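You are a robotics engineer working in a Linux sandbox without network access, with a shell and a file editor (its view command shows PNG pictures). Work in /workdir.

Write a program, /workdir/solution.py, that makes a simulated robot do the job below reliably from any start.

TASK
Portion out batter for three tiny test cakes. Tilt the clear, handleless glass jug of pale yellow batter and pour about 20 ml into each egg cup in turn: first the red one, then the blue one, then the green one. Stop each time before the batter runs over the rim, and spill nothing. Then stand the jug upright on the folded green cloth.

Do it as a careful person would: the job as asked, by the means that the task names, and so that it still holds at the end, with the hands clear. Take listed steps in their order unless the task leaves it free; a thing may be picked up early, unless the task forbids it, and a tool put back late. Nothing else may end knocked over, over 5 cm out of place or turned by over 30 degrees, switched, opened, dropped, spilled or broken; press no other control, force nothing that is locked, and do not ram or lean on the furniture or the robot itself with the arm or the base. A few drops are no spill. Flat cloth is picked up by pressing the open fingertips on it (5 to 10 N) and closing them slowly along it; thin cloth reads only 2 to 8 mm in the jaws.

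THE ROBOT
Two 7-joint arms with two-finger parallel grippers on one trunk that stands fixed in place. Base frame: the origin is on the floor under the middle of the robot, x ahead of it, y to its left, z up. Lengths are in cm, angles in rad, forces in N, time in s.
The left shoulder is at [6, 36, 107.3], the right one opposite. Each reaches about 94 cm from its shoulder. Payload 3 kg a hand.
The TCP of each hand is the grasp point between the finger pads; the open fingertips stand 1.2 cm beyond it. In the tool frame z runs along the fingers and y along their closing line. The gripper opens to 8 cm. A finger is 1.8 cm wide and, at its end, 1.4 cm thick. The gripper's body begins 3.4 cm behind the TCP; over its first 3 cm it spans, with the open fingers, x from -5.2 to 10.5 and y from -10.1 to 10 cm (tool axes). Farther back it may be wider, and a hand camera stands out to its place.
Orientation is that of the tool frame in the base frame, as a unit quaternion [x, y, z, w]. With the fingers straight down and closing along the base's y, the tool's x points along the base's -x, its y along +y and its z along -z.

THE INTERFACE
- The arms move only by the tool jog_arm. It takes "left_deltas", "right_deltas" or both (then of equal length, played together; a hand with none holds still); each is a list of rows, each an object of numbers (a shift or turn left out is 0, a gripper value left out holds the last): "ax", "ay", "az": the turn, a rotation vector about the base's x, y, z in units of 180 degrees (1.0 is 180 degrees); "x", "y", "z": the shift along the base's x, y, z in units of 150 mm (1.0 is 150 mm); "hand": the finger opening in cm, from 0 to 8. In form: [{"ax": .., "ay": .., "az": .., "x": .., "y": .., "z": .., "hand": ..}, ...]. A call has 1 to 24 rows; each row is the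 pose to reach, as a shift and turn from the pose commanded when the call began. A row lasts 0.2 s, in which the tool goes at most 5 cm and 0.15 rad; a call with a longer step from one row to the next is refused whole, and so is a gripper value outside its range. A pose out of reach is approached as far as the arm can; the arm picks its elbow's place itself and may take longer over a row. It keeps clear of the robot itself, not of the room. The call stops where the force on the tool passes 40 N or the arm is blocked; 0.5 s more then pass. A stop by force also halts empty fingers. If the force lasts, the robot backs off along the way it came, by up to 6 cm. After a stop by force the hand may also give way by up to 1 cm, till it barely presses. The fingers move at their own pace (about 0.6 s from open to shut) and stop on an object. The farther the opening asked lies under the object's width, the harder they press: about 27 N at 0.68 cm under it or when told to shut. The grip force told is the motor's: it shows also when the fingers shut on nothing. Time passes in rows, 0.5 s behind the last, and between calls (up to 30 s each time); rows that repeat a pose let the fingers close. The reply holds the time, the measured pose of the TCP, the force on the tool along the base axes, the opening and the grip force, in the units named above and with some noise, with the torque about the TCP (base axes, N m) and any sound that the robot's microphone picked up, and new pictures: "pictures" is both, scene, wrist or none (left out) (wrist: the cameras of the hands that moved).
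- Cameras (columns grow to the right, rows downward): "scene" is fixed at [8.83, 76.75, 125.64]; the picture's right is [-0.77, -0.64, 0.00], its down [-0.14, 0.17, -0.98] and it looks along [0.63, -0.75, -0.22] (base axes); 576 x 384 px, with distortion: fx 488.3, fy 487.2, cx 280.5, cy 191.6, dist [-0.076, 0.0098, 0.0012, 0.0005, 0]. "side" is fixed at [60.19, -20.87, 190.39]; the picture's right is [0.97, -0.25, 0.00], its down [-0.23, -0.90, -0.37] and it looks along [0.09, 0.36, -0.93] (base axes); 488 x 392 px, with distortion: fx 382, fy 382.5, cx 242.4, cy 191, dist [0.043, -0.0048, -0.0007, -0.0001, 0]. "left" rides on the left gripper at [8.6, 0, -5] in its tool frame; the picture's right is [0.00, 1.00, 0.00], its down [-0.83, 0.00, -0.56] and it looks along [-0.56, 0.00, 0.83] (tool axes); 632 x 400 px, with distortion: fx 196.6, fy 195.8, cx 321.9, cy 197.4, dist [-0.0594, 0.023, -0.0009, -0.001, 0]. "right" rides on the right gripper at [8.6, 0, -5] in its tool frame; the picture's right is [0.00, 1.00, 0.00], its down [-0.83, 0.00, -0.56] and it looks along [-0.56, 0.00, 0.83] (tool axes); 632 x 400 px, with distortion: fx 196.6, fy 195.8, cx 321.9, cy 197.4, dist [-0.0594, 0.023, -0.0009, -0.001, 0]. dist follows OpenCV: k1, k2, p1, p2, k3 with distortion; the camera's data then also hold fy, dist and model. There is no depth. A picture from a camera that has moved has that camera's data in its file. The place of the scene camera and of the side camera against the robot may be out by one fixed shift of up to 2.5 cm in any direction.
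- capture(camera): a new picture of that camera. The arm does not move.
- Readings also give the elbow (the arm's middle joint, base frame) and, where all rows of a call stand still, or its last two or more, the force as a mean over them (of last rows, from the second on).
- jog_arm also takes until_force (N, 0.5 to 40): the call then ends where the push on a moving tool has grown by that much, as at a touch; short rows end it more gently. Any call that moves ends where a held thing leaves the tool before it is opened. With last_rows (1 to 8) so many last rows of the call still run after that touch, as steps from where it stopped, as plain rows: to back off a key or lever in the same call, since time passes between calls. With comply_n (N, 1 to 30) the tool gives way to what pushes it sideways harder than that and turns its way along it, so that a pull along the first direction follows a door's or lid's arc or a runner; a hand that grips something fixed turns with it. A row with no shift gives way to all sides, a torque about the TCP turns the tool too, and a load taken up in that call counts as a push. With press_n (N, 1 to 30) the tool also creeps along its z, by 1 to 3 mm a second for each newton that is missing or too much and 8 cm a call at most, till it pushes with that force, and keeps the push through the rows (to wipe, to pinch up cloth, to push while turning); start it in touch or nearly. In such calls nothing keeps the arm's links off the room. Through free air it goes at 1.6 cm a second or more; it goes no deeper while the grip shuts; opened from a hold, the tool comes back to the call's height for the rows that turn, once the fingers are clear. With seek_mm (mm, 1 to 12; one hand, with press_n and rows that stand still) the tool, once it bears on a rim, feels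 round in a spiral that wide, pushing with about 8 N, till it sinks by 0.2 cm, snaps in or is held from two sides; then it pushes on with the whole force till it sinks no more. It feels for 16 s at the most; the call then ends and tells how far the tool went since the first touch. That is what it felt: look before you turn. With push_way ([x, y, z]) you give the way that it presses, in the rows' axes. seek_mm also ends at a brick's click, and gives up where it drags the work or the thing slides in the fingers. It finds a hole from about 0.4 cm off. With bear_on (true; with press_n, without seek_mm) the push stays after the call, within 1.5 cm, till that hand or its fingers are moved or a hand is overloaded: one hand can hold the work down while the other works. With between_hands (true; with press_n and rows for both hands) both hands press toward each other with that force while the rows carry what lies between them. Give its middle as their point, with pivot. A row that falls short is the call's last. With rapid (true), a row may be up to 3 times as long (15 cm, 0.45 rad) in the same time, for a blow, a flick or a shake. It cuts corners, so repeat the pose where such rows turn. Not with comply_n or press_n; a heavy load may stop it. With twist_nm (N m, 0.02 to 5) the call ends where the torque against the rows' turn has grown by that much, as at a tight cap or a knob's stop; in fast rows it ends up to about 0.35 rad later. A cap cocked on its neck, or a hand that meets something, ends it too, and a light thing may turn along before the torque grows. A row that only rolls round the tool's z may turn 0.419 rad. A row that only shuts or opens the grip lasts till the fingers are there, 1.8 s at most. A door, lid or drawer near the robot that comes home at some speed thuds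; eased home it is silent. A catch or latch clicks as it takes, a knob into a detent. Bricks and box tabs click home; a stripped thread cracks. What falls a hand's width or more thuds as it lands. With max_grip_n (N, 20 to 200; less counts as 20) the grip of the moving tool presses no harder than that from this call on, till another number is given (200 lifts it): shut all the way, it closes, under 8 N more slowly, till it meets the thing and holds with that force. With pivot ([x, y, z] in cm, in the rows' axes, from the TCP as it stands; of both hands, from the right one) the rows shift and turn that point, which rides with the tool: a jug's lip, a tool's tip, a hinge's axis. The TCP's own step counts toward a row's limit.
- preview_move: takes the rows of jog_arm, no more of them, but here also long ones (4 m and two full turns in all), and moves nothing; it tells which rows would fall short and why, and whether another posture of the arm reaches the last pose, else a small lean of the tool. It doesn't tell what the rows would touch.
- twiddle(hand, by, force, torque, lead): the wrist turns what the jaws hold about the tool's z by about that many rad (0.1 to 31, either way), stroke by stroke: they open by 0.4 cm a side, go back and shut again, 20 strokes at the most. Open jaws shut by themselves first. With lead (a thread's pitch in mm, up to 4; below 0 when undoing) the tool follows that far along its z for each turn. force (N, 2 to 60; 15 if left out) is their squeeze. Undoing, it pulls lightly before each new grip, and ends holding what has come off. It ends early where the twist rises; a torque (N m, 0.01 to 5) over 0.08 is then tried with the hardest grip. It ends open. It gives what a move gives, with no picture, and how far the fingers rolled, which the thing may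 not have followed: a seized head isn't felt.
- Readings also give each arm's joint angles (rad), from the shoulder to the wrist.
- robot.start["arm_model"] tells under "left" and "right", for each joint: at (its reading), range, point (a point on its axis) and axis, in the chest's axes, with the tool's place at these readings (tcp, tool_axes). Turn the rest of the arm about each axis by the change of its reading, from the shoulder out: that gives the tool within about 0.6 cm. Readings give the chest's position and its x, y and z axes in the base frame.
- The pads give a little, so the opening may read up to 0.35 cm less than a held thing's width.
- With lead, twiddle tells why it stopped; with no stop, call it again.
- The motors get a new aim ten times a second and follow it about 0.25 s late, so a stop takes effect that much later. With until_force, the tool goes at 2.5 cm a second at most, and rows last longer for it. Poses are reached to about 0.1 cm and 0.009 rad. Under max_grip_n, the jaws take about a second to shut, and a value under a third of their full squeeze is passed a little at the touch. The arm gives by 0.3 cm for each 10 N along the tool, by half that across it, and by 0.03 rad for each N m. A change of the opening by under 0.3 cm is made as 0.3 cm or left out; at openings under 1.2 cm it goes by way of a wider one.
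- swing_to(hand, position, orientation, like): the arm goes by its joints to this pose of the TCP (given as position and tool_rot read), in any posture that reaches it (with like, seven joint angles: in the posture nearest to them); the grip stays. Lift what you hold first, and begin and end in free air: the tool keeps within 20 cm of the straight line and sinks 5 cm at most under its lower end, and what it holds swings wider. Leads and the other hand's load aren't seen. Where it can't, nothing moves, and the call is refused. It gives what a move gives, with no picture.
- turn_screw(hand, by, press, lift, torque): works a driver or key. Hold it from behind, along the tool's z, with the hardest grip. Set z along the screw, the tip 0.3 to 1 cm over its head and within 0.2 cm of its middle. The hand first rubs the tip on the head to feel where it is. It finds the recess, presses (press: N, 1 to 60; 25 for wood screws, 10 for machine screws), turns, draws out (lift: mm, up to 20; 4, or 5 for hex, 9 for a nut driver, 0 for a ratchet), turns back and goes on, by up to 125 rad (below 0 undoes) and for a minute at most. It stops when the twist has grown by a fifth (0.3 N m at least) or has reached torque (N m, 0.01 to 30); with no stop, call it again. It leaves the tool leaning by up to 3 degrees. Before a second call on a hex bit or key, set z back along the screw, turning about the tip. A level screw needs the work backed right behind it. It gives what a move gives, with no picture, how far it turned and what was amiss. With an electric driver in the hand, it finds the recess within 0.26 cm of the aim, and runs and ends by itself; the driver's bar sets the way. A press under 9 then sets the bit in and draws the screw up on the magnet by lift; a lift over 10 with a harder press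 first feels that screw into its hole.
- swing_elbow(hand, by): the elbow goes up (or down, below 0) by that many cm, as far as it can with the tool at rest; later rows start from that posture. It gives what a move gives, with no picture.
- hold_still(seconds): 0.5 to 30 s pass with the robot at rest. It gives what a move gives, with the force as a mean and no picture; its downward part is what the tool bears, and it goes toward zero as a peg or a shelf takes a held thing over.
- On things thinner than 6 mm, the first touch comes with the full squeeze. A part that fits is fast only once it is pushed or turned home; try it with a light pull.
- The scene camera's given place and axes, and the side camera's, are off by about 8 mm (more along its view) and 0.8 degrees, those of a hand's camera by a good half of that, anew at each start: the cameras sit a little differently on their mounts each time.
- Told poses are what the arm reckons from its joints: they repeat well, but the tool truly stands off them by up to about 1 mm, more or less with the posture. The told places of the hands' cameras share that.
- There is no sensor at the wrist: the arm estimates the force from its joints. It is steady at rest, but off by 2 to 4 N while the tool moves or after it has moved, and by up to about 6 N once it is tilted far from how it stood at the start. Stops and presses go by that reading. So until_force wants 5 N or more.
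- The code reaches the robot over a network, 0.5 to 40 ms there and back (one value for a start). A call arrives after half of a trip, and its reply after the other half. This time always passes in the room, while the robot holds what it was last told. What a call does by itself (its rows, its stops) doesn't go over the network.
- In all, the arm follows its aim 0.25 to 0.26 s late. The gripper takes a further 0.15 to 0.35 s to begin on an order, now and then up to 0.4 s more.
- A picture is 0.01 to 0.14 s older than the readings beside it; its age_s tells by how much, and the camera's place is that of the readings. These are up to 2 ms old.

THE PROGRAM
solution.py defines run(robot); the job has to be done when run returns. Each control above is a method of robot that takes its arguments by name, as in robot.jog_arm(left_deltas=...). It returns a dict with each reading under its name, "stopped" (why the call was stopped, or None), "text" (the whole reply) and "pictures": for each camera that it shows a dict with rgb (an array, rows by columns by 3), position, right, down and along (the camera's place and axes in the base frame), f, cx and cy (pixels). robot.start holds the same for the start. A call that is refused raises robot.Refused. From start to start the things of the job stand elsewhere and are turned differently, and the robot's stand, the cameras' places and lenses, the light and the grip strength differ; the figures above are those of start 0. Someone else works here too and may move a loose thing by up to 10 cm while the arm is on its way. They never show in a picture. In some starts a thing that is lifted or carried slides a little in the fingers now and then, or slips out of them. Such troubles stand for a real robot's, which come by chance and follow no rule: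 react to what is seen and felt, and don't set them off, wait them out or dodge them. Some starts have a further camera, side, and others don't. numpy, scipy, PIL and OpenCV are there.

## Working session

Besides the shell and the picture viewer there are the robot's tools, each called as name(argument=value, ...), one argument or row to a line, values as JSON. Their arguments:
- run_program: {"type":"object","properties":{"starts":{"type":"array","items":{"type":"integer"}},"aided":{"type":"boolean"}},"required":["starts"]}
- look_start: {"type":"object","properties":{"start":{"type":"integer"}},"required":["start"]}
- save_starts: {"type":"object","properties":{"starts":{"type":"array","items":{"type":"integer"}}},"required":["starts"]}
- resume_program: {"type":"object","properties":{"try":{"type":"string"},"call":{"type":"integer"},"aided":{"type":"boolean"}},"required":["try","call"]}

Start 0 reads:
clock: 0.0
left_position: [51.02, 20.33, 124.25]
left_tool_rot: [0.001, 1.0, 0.0, 0.001]
left_wrist_force: [0.0, 0.0, 0.0]
left_wrist_torque: [0.0, 0.0, 0.0]
left_width: 8.0
left_grip_force: 0.1
left_joint angles: [0.14, -0.264, 0.166, 1.915, 0.044, 1.485, 0.297]
left_elbow: [5.4, 34.71, 139.89]
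right_position: [52.91, -22.4, 121.41]
right_tool_rot: [0.0, 1.0, 0.0, 0.0]
right_wrist_force: [0.0, 0.0, 0.0]
right_wrist_torque: [0.0, 0.0, 0.0]
right_width: 8.0
right_grip_force: 0.1
right_joint angles: [0.136, -0.232, 0.129, 1.958, 0.03, 1.415, 0.258]
right_elbow: [6.51, -34.92, 139.89]
chest position: [0.0, -0.0, 107.3]
chest axes: [[1.0, -0.0002, 0.0], [0.0002, 1.0, 0.0], [0.0, 0.0, 1.0]]
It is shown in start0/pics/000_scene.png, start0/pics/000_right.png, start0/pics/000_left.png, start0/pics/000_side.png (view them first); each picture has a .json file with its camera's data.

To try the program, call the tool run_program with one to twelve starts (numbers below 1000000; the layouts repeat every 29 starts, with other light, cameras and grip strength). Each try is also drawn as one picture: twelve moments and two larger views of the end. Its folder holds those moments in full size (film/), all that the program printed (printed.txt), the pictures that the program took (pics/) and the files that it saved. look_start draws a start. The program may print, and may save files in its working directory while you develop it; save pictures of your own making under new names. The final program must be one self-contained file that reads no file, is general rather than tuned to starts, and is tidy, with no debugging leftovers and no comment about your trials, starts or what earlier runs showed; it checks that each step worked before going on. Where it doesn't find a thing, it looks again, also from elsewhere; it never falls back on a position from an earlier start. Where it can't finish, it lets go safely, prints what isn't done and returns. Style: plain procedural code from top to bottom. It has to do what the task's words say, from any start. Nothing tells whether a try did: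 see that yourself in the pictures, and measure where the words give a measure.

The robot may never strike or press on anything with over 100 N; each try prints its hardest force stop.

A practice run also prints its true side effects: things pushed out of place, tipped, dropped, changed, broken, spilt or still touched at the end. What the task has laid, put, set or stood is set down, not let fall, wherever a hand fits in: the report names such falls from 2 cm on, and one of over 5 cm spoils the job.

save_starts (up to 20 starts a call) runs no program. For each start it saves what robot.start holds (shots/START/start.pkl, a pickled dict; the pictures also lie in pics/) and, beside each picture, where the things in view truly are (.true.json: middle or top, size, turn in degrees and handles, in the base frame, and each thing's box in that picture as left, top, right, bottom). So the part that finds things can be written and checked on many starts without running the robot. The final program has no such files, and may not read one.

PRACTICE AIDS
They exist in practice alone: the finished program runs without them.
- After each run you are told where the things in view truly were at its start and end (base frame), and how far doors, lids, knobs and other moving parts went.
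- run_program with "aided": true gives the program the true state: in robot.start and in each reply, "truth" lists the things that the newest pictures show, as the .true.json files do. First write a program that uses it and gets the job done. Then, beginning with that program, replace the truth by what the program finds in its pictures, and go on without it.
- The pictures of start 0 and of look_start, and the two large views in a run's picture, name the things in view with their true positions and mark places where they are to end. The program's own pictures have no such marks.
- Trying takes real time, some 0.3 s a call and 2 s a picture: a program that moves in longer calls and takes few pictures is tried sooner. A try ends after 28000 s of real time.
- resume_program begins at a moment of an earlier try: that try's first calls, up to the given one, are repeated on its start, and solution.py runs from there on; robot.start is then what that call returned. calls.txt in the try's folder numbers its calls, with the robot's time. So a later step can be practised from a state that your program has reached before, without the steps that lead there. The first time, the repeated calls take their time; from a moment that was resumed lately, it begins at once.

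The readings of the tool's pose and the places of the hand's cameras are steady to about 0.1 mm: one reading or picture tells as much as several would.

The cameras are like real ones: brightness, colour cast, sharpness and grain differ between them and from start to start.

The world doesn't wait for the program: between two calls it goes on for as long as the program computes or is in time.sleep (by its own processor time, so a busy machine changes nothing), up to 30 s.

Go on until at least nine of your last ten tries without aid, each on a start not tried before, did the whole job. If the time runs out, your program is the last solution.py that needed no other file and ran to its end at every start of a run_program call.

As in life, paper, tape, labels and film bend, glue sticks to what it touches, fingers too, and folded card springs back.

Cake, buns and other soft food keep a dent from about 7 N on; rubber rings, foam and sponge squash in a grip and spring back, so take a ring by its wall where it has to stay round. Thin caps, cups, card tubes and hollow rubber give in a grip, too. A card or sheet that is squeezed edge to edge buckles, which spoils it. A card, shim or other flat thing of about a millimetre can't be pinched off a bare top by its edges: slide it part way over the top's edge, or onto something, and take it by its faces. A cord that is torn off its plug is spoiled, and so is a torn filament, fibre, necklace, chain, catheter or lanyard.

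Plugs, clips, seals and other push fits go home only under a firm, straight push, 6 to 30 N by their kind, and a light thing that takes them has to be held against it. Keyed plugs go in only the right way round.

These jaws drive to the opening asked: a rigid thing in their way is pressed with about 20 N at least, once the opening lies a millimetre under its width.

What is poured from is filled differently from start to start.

```bash
cd /workdir; ls -laR . | head -50; cat start0/pics/*.json; nproc; python3 -c "import cv2,scipy,numpy;print(cv2.__version__,scipy.__version__,numpy.__version__)"
```

```text
.:
total 16
drwxr-xr-x  4 agent agent 4096 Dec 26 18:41 .
drwxr-xr-x 22 root  root  4096 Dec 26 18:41 ..
drwxr-xr-x  2 agent agent 4096 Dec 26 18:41 pics
drwxr-xr-x  3 agent agent 4096 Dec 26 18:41 start0

./pics:
total 8
drwxr-xr-x 2 agent agent 4096 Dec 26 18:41 .
drwxr-xr-x 4 agent agent 4096 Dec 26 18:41 ..

./start0:
total 12
drwxr-xr-x 3 agent agent 4096 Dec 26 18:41 .
drwxr-xr-x 4 agent agent 4096 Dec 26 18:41 ..
drwxr-xr-x 2 agent agent 4096 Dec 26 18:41 pics

./start0/pics:
total 1204
drwxr-xr-x 2 agent agent   4096 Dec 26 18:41 .
drwxr-xr-x 3 agent agent   4096 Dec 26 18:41 ..
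-rw-r--r-- 1 agent agent    270 Jan  1  1970 000_left.json
-rw-r--r-- 1 agent agent 292497 Jan  1  1970 000_left.png
-rw-r--r-- 1 agent agent    269 Jan  1  1970 000_right.json
-rw-r--r-- 1 agent agent 307651 Jan  1  1970 000_right.png
-rw-r--r-- 1 agent agent    272 Jan  1  1970 000_scene.json
-rw-r--r-- 1 agent agent 335502 Jan  1  1970 000_scene.png
-rw-r--r-- 1 agent agent    276 Jan  1  1970 000_side.json
-rw-r--r-- 1 agent agent 265103 Jan  1  1970 000_side.png
{"position": [42.37, 20.34, 129.36], "right": [0.0011, 1.0, 0.0006], "down": [0.8251, -0.0012, 0.565], "along": [0.565, -0.0001, -0.8251], "f": 196.6, "cx": 321.9, "cy": 197.4, "fy": 195.8, "dist": [-0.0594, 0.023, -0.0009, -0.001, 0], "model": "radial", "age_s": 0.037}{"position": [44.28, -22.41, 126.54], "right": [-0.0003, 1.0, 0.001], "down": [0.826, -0.0004, 0.5637], "along": [0.5637, 0.001, -0.826], "f": 196.6, "cx": 321.9, "cy": 197.4, "fy": 195.8, "dist": [-0.0594, 0.023, -0.0009, -0.001, 0], "model": "radial", "age_s": 0.027}{"position": [8.83, 76.75, 125.64], "right": [-0.7655, -0.6434, 0.0], "down": [-0.1422, 0.1692, -0.9753], "along": [0.6275, -0.7466, -0.221], "f": 488.3, "cx": 280.5, "cy": 191.6, "fy": 487.2, "dist": [-0.076, 0.0098, 0.0012, 0.0005, 0], "model": "radial", "age_s": 0.075}{"position": [60.19, -20.87, 190.39], "right": [0.9676, -0.2525, 0.0], "down": [-0.2344, -0.8984, -0.3715], "along": [0.0938, 0.3594, -0.9285], "f": 382.0, "cx": 242.4, "cy": 191.0, "fy": 382.5, "dist": [0.043, -0.0048, -0.0007, -0.0001, 0], "model": "radial", "age_s": 0.085}2
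4.12.0 1.16.1 2.3.5
```

View /workdir/start0/pics/000_scene.png

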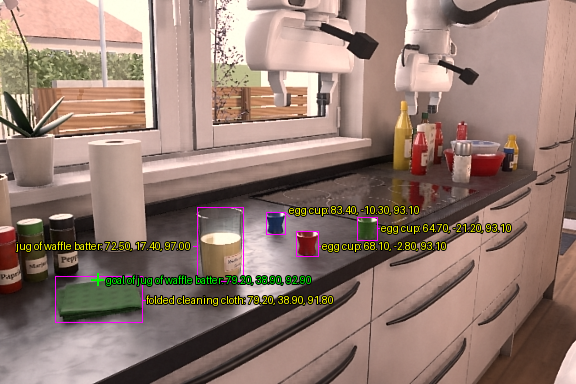

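View /workdir/start0/pics/000_right.png

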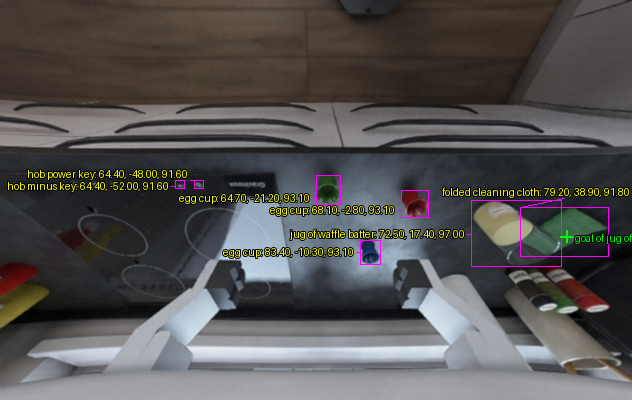

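View /workdir/start0/pics/000_left.png

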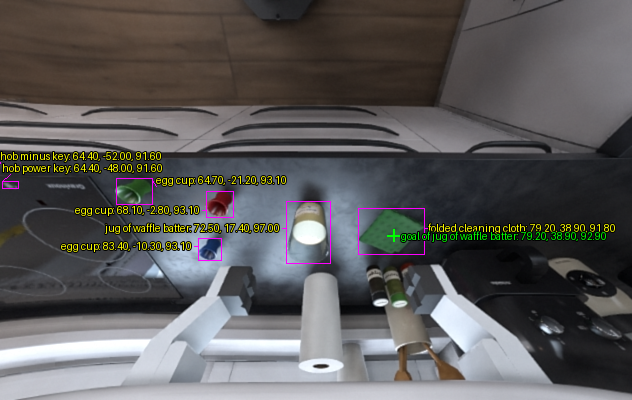

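View /workdir/start0/pics/000_side.png

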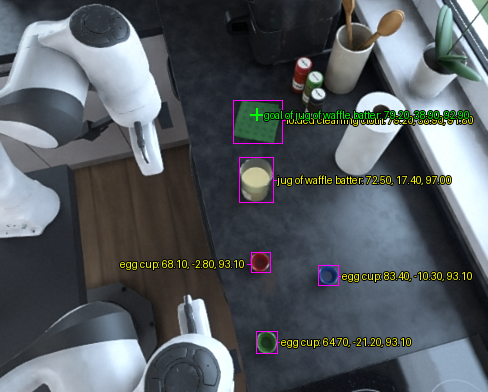

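save_starts(
  starts=[0,1,2,3,4,5,6,7,8,9,10,11,12,13,14,15,16,17,18,19],
)

```text
shots/0: start.pkl, pics/000_scene.true.json, pics/000_right.true.json, pics/000_left.true.json, pics/000_side.true.json
shots/1: start.pkl, pics/000_scene.true.json, pics/000_right.true.json, pics/000_left.true.json, pics/000_side.true.json
shots/2: start.pkl, pics/000_scene.true.json, pics/000_right.true.json, pics/000_left.true.json, pics/000_side.true.json
shots/3: start.pkl, pics/000_scene.true.json, pics/000_right.true.json, pics/000_left.true.json, pics/000_side.true.json
shots/4: start.pkl, pics/000_scene.true.json, pics/000_right.true.json, pics/000_left.true.json, pics/000_side.true.json
shots/5: start.pkl, pics/000_scene.true.json, pics/000_right.true.json, pics/000_left.true.json, pics/000_side.true.json
shots/6: start.pkl, pics/000_scene.true.json, pics/000_right.true.json, pics/000_left.true.json, pics/000_side.true.json
shots/7: start.pkl, pics/000_scene.true.json, pics/000_right.true.json, pics/000_left.true.json, pics/000_side.true.json
shots/8: start.pkl, pics/000_scene.true.json, pics/000_right.true.json, pics/000_left.true.json, pics/000_side.true.json
shots/9: start.pkl, pics/000_scene.true.json, pics/000_right.true.json, pics/000_left.true.json, pics/000_side.true.json
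shots/10: start.pkl, pics/000_scene.true.json, pics/000_right.true.json, pics/000_left.true.json, pics/000_side.true.json
shots/11: start.pkl, pics/000_scene.true.json, pics/000_right.true.json, pics/000_left.true.json, pics/000_side.true.json
shots/12: start.pkl, pics/000_scene.true.json, pics/000_right.true.json, pics/000_left.true.json, pics/000_side.true.json
shots/13: start.pkl, pics/000_scene.true.json, pics/000_right.true.json, pics/000_left.true.json, pics/000_side.true.json
shots/14: start.pkl, pics/000_scene.true.json, pics/000_right.true.json, pics/000_left.true.json, pics/000_side.true.json
shots/15: start.pkl, pics/000_scene.true.json, pics/000_right.true.json, pics/000_left.true.json, pics/000_side.true.json
shots/16: start.pkl, pics/000_scene.true.json, pics/000_right.true.json, pics/000_left.true.json, pics/000_side.true.json
shots/17: start.pkl, pics/000_scene.true.json, pics/000_right.true.json, pics/000_left.true.json, pics/000_side.true.json
shots/18: start.pkl, pics/000_scene.true.json, pics/000_right.true.json, pics/000_left.true.json, pics/000_side.true.json
shots/19: start.pkl, pics/000_scene.true.json, pics/000_right.true.json, pics/000_left.true.json, pics/000_side.true.json
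```

save_starts(
  starts=[20,21,22,23,24,25,26,27,28,29,30,31,32,33,34,35,36,37,38,39],
)

```text
shots/20: start.pkl, pics/000_scene.true.json, pics/000_right.true.json, pics/000_left.true.json, pics/000_side.true.json
shots/21: start.pkl, pics/000_scene.true.json, pics/000_right.true.json, pics/000_left.true.json, pics/000_side.true.json
shots/22: start.pkl, pics/000_scene.true.json, pics/000_right.true.json, pics/000_left.true.json, pics/000_side.true.json
shots/23: start.pkl, pics/000_scene.true.json, pics/000_right.true.json, pics/000_left.true.json, pics/000_side.true.json
shots/24: start.pkl, pics/000_scene.true.json, pics/000_right.true.json, pics/000_left.true.json, pics/000_side.true.json
shots/25: start.pkl, pics/000_scene.true.json, pics/000_right.true.json, pics/000_left.true.json, pics/000_side.true.json
shots/26: start.pkl, pics/000_scene.true.json, pics/000_right.true.json, pics/000_left.true.json, pics/000_side.true.json
shots/27: start.pkl, pics/000_scene.true.json, pics/000_right.true.json, pics/000_left.true.json, pics/000_side.true.json
shots/28: start.pkl, pics/000_scene.true.json, pics/000_right.true.json, pics/000_left.true.json, pics/000_side.true.json
shots/29: start.pkl, pics/000_scene.true.json, pics/000_right.true.json, pics/000_left.true.json, pics/000_side.true.json
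shots/30: start.pkl, pics/000_scene.true.json, pics/000_right.true.json, pics/000_left.true.json, pics/000_side.true.json
shots/31: start.pkl, pics/000_scene.true.json, pics/000_right.true.json, pics/000_left.true.json, pics/000_side.true.json
shots/32: start.pkl, pics/000_scene.true.json, pics/000_right.true.json, pics/000_left.true.json, pics/000_side.true.json
shots/33: start.pkl, pics/000_scene.true.json, pics/000_right.true.json, pics/000_left.true.json, pics/000_side.true.json
shots/34: start.pkl, pics/000_scene.true.json, pics/000_right.true.json, pics/000_left.true.json, pics/000_side.true.json
shots/35: start.pkl, pics/000_scene.true.json, pics/000_right.true.json, pics/000_left.true.json, pics/000_side.true.json
shots/36: start.pkl, pics/000_scene.true.json, pics/000_right.true.json, pics/000_left.true.json, pics/000_side.true.json
shots/37: start.pkl, pics/000_scene.true.json, pics/000_right.true.json, pics/000_left.true.json, pics/000_side.true.json
shots/38: start.pkl, pics/000_scene.true.json, pics/000_right.true.json, pics/000_left.true.json, pics/000_side.true.json
shots/39: start.pkl, pics/000_scene.true.json, pics/000_right.true.json, pics/000_left.true.json, pics/000_side.true.json
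```

```bash
cd /workdir; ls -R shots/0; cat shots/0/pics/000_scene.true.json; echo; cat shots/0/pics/000_right.true.json; python3 -c "
import pickle,pprint
s=pickle.load(open('shots/0/start.pkl','rb'))
for k,v in s.items():
    if k=='pictures':
        for c,p in v.items(): print(c,{a:(b.shape if a=='rgb' else b) for a,b in p.items()})
    else: print(k,':',v)
"
```

```text
shots/0:
pics
start.pkl

shots/0/pics:
000_left.json
000_left.png
000_left.true.json
000_right.json
000_right.png
000_right.true.json
000_scene.json
000_scene.png
000_scene.true.json
000_side.json
000_side.png
000_side.true.json
{"time_s": 0.0, "things": [{"name": "jug of waffle batter", "centre": [72.5, 17.4, 97.0], "size": [8.4, 8.0, 12.0], "yaw": -79.0, "tilt": 0, "foot_top_z": [91.0, 103.0], "box": [197, 207, 243, 281]}, {"name": "egg cup", "centre": [68.1, -2.8, 93.1], "size": [4.5, 4.6, 4.3], "yaw": 109.0, "tilt": 0, "foot_top_z": [91.0, 95.3], "box": [296, 231, 318, 256]}, {"name": "egg cup", "centre": [83.4, -10.3, 93.1], "size": [4.5, 4.6, 4.3], "yaw": -121.0, "tilt": 0, "foot_top_z": [91.0, 95.3], "box": [266, 212, 285, 234]}, {"name": "egg cup", "centre": [64.7, -21.2, 93.1], "size": [4.5, 4.6, 4.3], "yaw": -42.0, "tilt": 0, "foot_top_z": [91.0, 95.3], "box": [357, 217, 377, 240]}, {"name": "folded cleaning cloth", "centre": [79.2, 38.9, 91.8], "size": [12.9, 13.4, 1.6], "yaw": 153.0, "tilt": 0, "foot_top_z": [90.9, 92.7], "box": [55, 276, 142, 322]}, {"name": "hob power key", "centre": [64.4, -48.0, 91.6], "handles": [[64.4, -48.0, 91.8]], "moves": "slides", "axis": [0.0, 0.0, -1.0], "now": -0.0, "shut_open": [0.0, 0.2]}, {"name": "hob minus key", "centre": [64.4, -52.0, 91.6], "handles": [[64.4, -52.0, 91.8]], "moves": "slides", "axis": [0.0, 0.0, -1.0], "now": -0.0, "shut_open": [0.0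, 0.2]}]}
{"time_s": 0.0, "things": [{"name": "jug of waffle batter", "centre": [72.5, 17.4, 97.0], "size": [8.4, 8.0, 12.0], "yaw": -79.0, "tilt": 0, "foot_top_z": [91.0, 103.0], "box": [471, 200, 561, 266]}, {"name": "egg cup", "centre": [68.1, -2.8, 93.1], "size": [4.5, 4.6, 4.3], "yaw": 109.0, "tilt": 0, "foot_top_z": [91.0, 95.3], "box": [401, 190, 428, 217]}, {"name": "egg cup", "centre": [83.4, -10.3, 93.1], "size": [4.5, 4.6, 4.3], "yaw": -121.0, "tilt": 0, "foot_top_z": [91.0, 95.3], "box": [360, 240, 380, 264]}, {"name": "egg cup", "centre": [64.7, -21.2, 93.1], "size": [4.5, 4.6, 4.3], "yaw": -42.0, "tilt": 0, "foot_top_z": [91.0, 95.3], "box": [316, 175, 340, 204]}, {"name": "folded cleaning cloth", "centre": [79.2, 38.9, 91.8], "size": [12.9, 13.4, 1.6], "yaw": 153.0, "tilt": 0, "foot_top_z": [90.9, 92.7], "box": [520, 207, 608, 256]}, {"name": "hob power key", "centre": [64.4, -48.0, 91.6], "handles": [[64.4, -48.0, 91.8]], "moves": "slides", "axis": [0.0, 0.0, -1.0], "now": -0.0, "shut_open": [0.0, 0.2], "box": [194, 180, 203, 188]}, {"name": "hob minus key", "centre": [64.4, -52.0, 91.6], "handles": [[64.4, -52.0, 91.8]], "moves": "slides", "axis": [0.0, 0.0, -1.0], "now": -0.0, "shut_open": [0.0, 0.2], "box": [175, 180, 184, 188]}]}stopped : None
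text : clock: 0.0
left_position: [51.02, 20.33, 124.25]
left_tool_rot: [0.001, 1.0, 0.0, 0.001]
left_wrist_force: [0.0, 0.0, 0.0]
left_wrist_torque: [0.0, 0.0, 0.0]
left_width: 8.0
left_grip_force: 0.1
left_joint angles: [0.14, -0.264, 0.166, 1.915, 0.044, 1.485, 0.297]
left_elbow: [5.4, 34.71, 139.89]
right_position: [52.91, -22.4, 121.41]
right_tool_rot: [0.0, 1.0, 0.0, 0.0]
right_wrist_force: [0.0, 0.0, 0.0]
right_wrist_torque: [0.0, 0.0, 0.0]
right_width: 8.0
right_grip_force: 0.1
right_joint angles: [0.136, -0.232, 0.129, 1.958, 0.03, 1.415, 0.258]
right_elbow: [6.51, -34.92, 139.89]
chest position: [0.0, -0.0, 107.3]
chest axes: [[1.0, -0.0002, 0.0], [0.0002, 1.0, 0.0], [0.0, 0.0, 1.0]]
clock : 0.0
left_position : [51.02, 20.33, 124.25]
left_tool_rot : [0.001, 1.0, 0.0, 0.001]
left_wrist_force : [0.0, 0.0, 0.0]
left_wrist_torque : [0.0, 0.0, 0.0]
left_width : 8.0
left_grip_force : 0.1
left_joint angles : [0.14, -0.264, 0.166, 1.915, 0.044, 1.485, 0.297]
left_elbow : [5.4, 34.71, 139.89]
right_position : [52.91, -22.4, 121.41]
right_tool_rot : [0.0, 1.0, 0.0, 0.0]
right_wrist_force : [0.0, 0.0, 0.0]
right_wrist_torque : [0.0, 0.0, 0.0]
right_width : 8.0
right_grip_force : 0.1
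right_joint angles : [0.136, -0.232, 0.129, 1.958, 0.03, 1.415, 0.258]
right_elbow : [6.51, -34.92, 139.89]
chest position : [0.0, -0.0, 107.3]
chest axes : [[1.0, -0.0002, 0.0], [0.0002, 1.0, 0.0], [0.0, 0.0, 1.0]]
scene {'position': array([  8.83,  76.75, 125.64]), 'right': array([-0.7655, -0.6434,  0.    ]), 'down': array([-0.1422,  0.1692, -0.9753]), 'along': array([ 0.6275, -0.7466, -0.221 ]), 'f': 488.3, 'cx': 280.5, 'cy': 191.6, 'fy': 487.2, 'dist': array([-0.076 ,  0.0098,  0.0012,  0.0005,  0.    ]), 'model': 'radial', 'age_s': 0.075, 'rgb': (384, 576, 3)}
right {'position': array([ 44.28, -22.41, 126.54]), 'right': array([-3.e-04,  1.e+00,  1.e-03]), 'down': array([ 8.260e-01, -4.000e-04,  5.637e-01]), 'along': array([ 0.5637,  0.001 , -0.826 ]), 'f': 196.6, 'cx': 321.9, 'cy': 197.4, 'fy': 195.8, 'dist': array([-0.0594,  0.023 , -0.0009, -0.001 ,  0.    ]), 'model': 'radial', 'age_s': 0.027, 'rgb': (400, 632, 3)}
left {'position': array([ 42.37,  20.34, 129.36]), 'right': array([1.1e-03, 1.0e+00, 6.0e-04]), 'down': array([ 0.8251, -0.0012,  0.565 ]), 'along': array([ 5.650e-01, -1.000e-04, -8.251e-01]), 'f': 196.6, 'cx': 321.9, 'cy': 197.4, 'fy': 195.8, 'dist': array([-0.0594,  0.023 , -0.0009, -0.001 ,  0.    ]), 'model': 'radial', 'age_s': 0.037, 'rgb': (400, 632, 3)}
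side {'position': array([ 60.19, -20.87, 190.39]), 'right': array([ 0.9676, -0.2525,  0.    ]), 'down': array([-0.2344, -0.8984, -0.3715]), 'along': array([ 0.0938,  0.3594, -0.9285]), 'f': 382.0, 'cx': 242.4, 'cy': 191.0, 'fy': 382.5, 'dist': array([ 0.043 , -0.0048, -0.0007, -0.0001,  0.    ]), 'model': 'radial', 'age_s': 0.085, 'rgb': (392, 488, 3)}
arm_model : {'left': {'at': [0.13998, -0.26372, 0.16668, 1.91463, 0.04346, 1.48545, 0.29601], 'range': [[-2.86234, 2.86234], [-1.72788, 1.72788], [-2.86234, 2.86234], [0.10472, 3.03687], [-2.86234, 2.86234], [-0.57596, 3.12414], [-3.64774, 2.07694]], 'point': [[6.0, 36.0, 0.0], [6.0, 36.0, 0.0], [-2.15, 37.15, 30.51], [5.43, 34.7, 32.63], [42.57, 22.94, 37.63], [42.57, 22.94, 37.63], [51.0, 20.36, 26.95]], 'axis': [[0.0, 0.0, -1.0], [0.1396, 0.9902, 0.0], [0.2581, -0.0364, -0.9654], [0.2962, 0.9541, 0.0432], [-0.9528, 0.292, 0.0836], [0.293, 0.9561, 0.0], [-0.0016, 0.0005, 1.0]], 'slides': [False, False, False, False, False, False, False], 'tcp': [51.02, 20.35, 16.95], 'tool_axes': [[-1.0, 0.0014, -0.0016], [0.0014, 1.0, -0.0005], [0.0016, -0.0005, -1.0]]}, 'right': {'at': [0.13631, -0.23248, 0.12933, 1.95739, 0.03002, 1.41476, 0.25796], 'range': [[-2.86234, 2.86234], [-1.72788, 1.72788], [-2.86234, 2.86234], [0.10472, 3.03687], [-2.86234, 2.86234], [-0.57596, 3.12414], [-3.64774, 2.07694]], 'point': [[6.0, -36.0, 0.0], [6.0, -36.0, 0.0], [-1.21, -36.99, 30.75], [6.53, -34.85, 32.63], [44.39, -24.63, 34.82], [44.39, -24.63, 34.82], [52.9, -22.39, 24.12]], 'axis': [[0.0, 0.0, 1.0], [-0.1359, 0.9907, 0.0], [-0.2283, -0.0313, 0.9731], [-0.2591, 0.9654, -0.0297], [0.9553, 0.2516, -0.1553], [-0.2547, 0.967, -0.0001], [0.0002, -0.0001, -1.0]], 'slides': [False, False, False, False, False, False, False], 'tcp': [52.9, -22.39, 14.12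], 'tool_axes': [[-1.0, 0.0004, -0.0002], [0.0004, 1.0, -0.0001], [0.0002, -0.0001, -1.0]]}}
```

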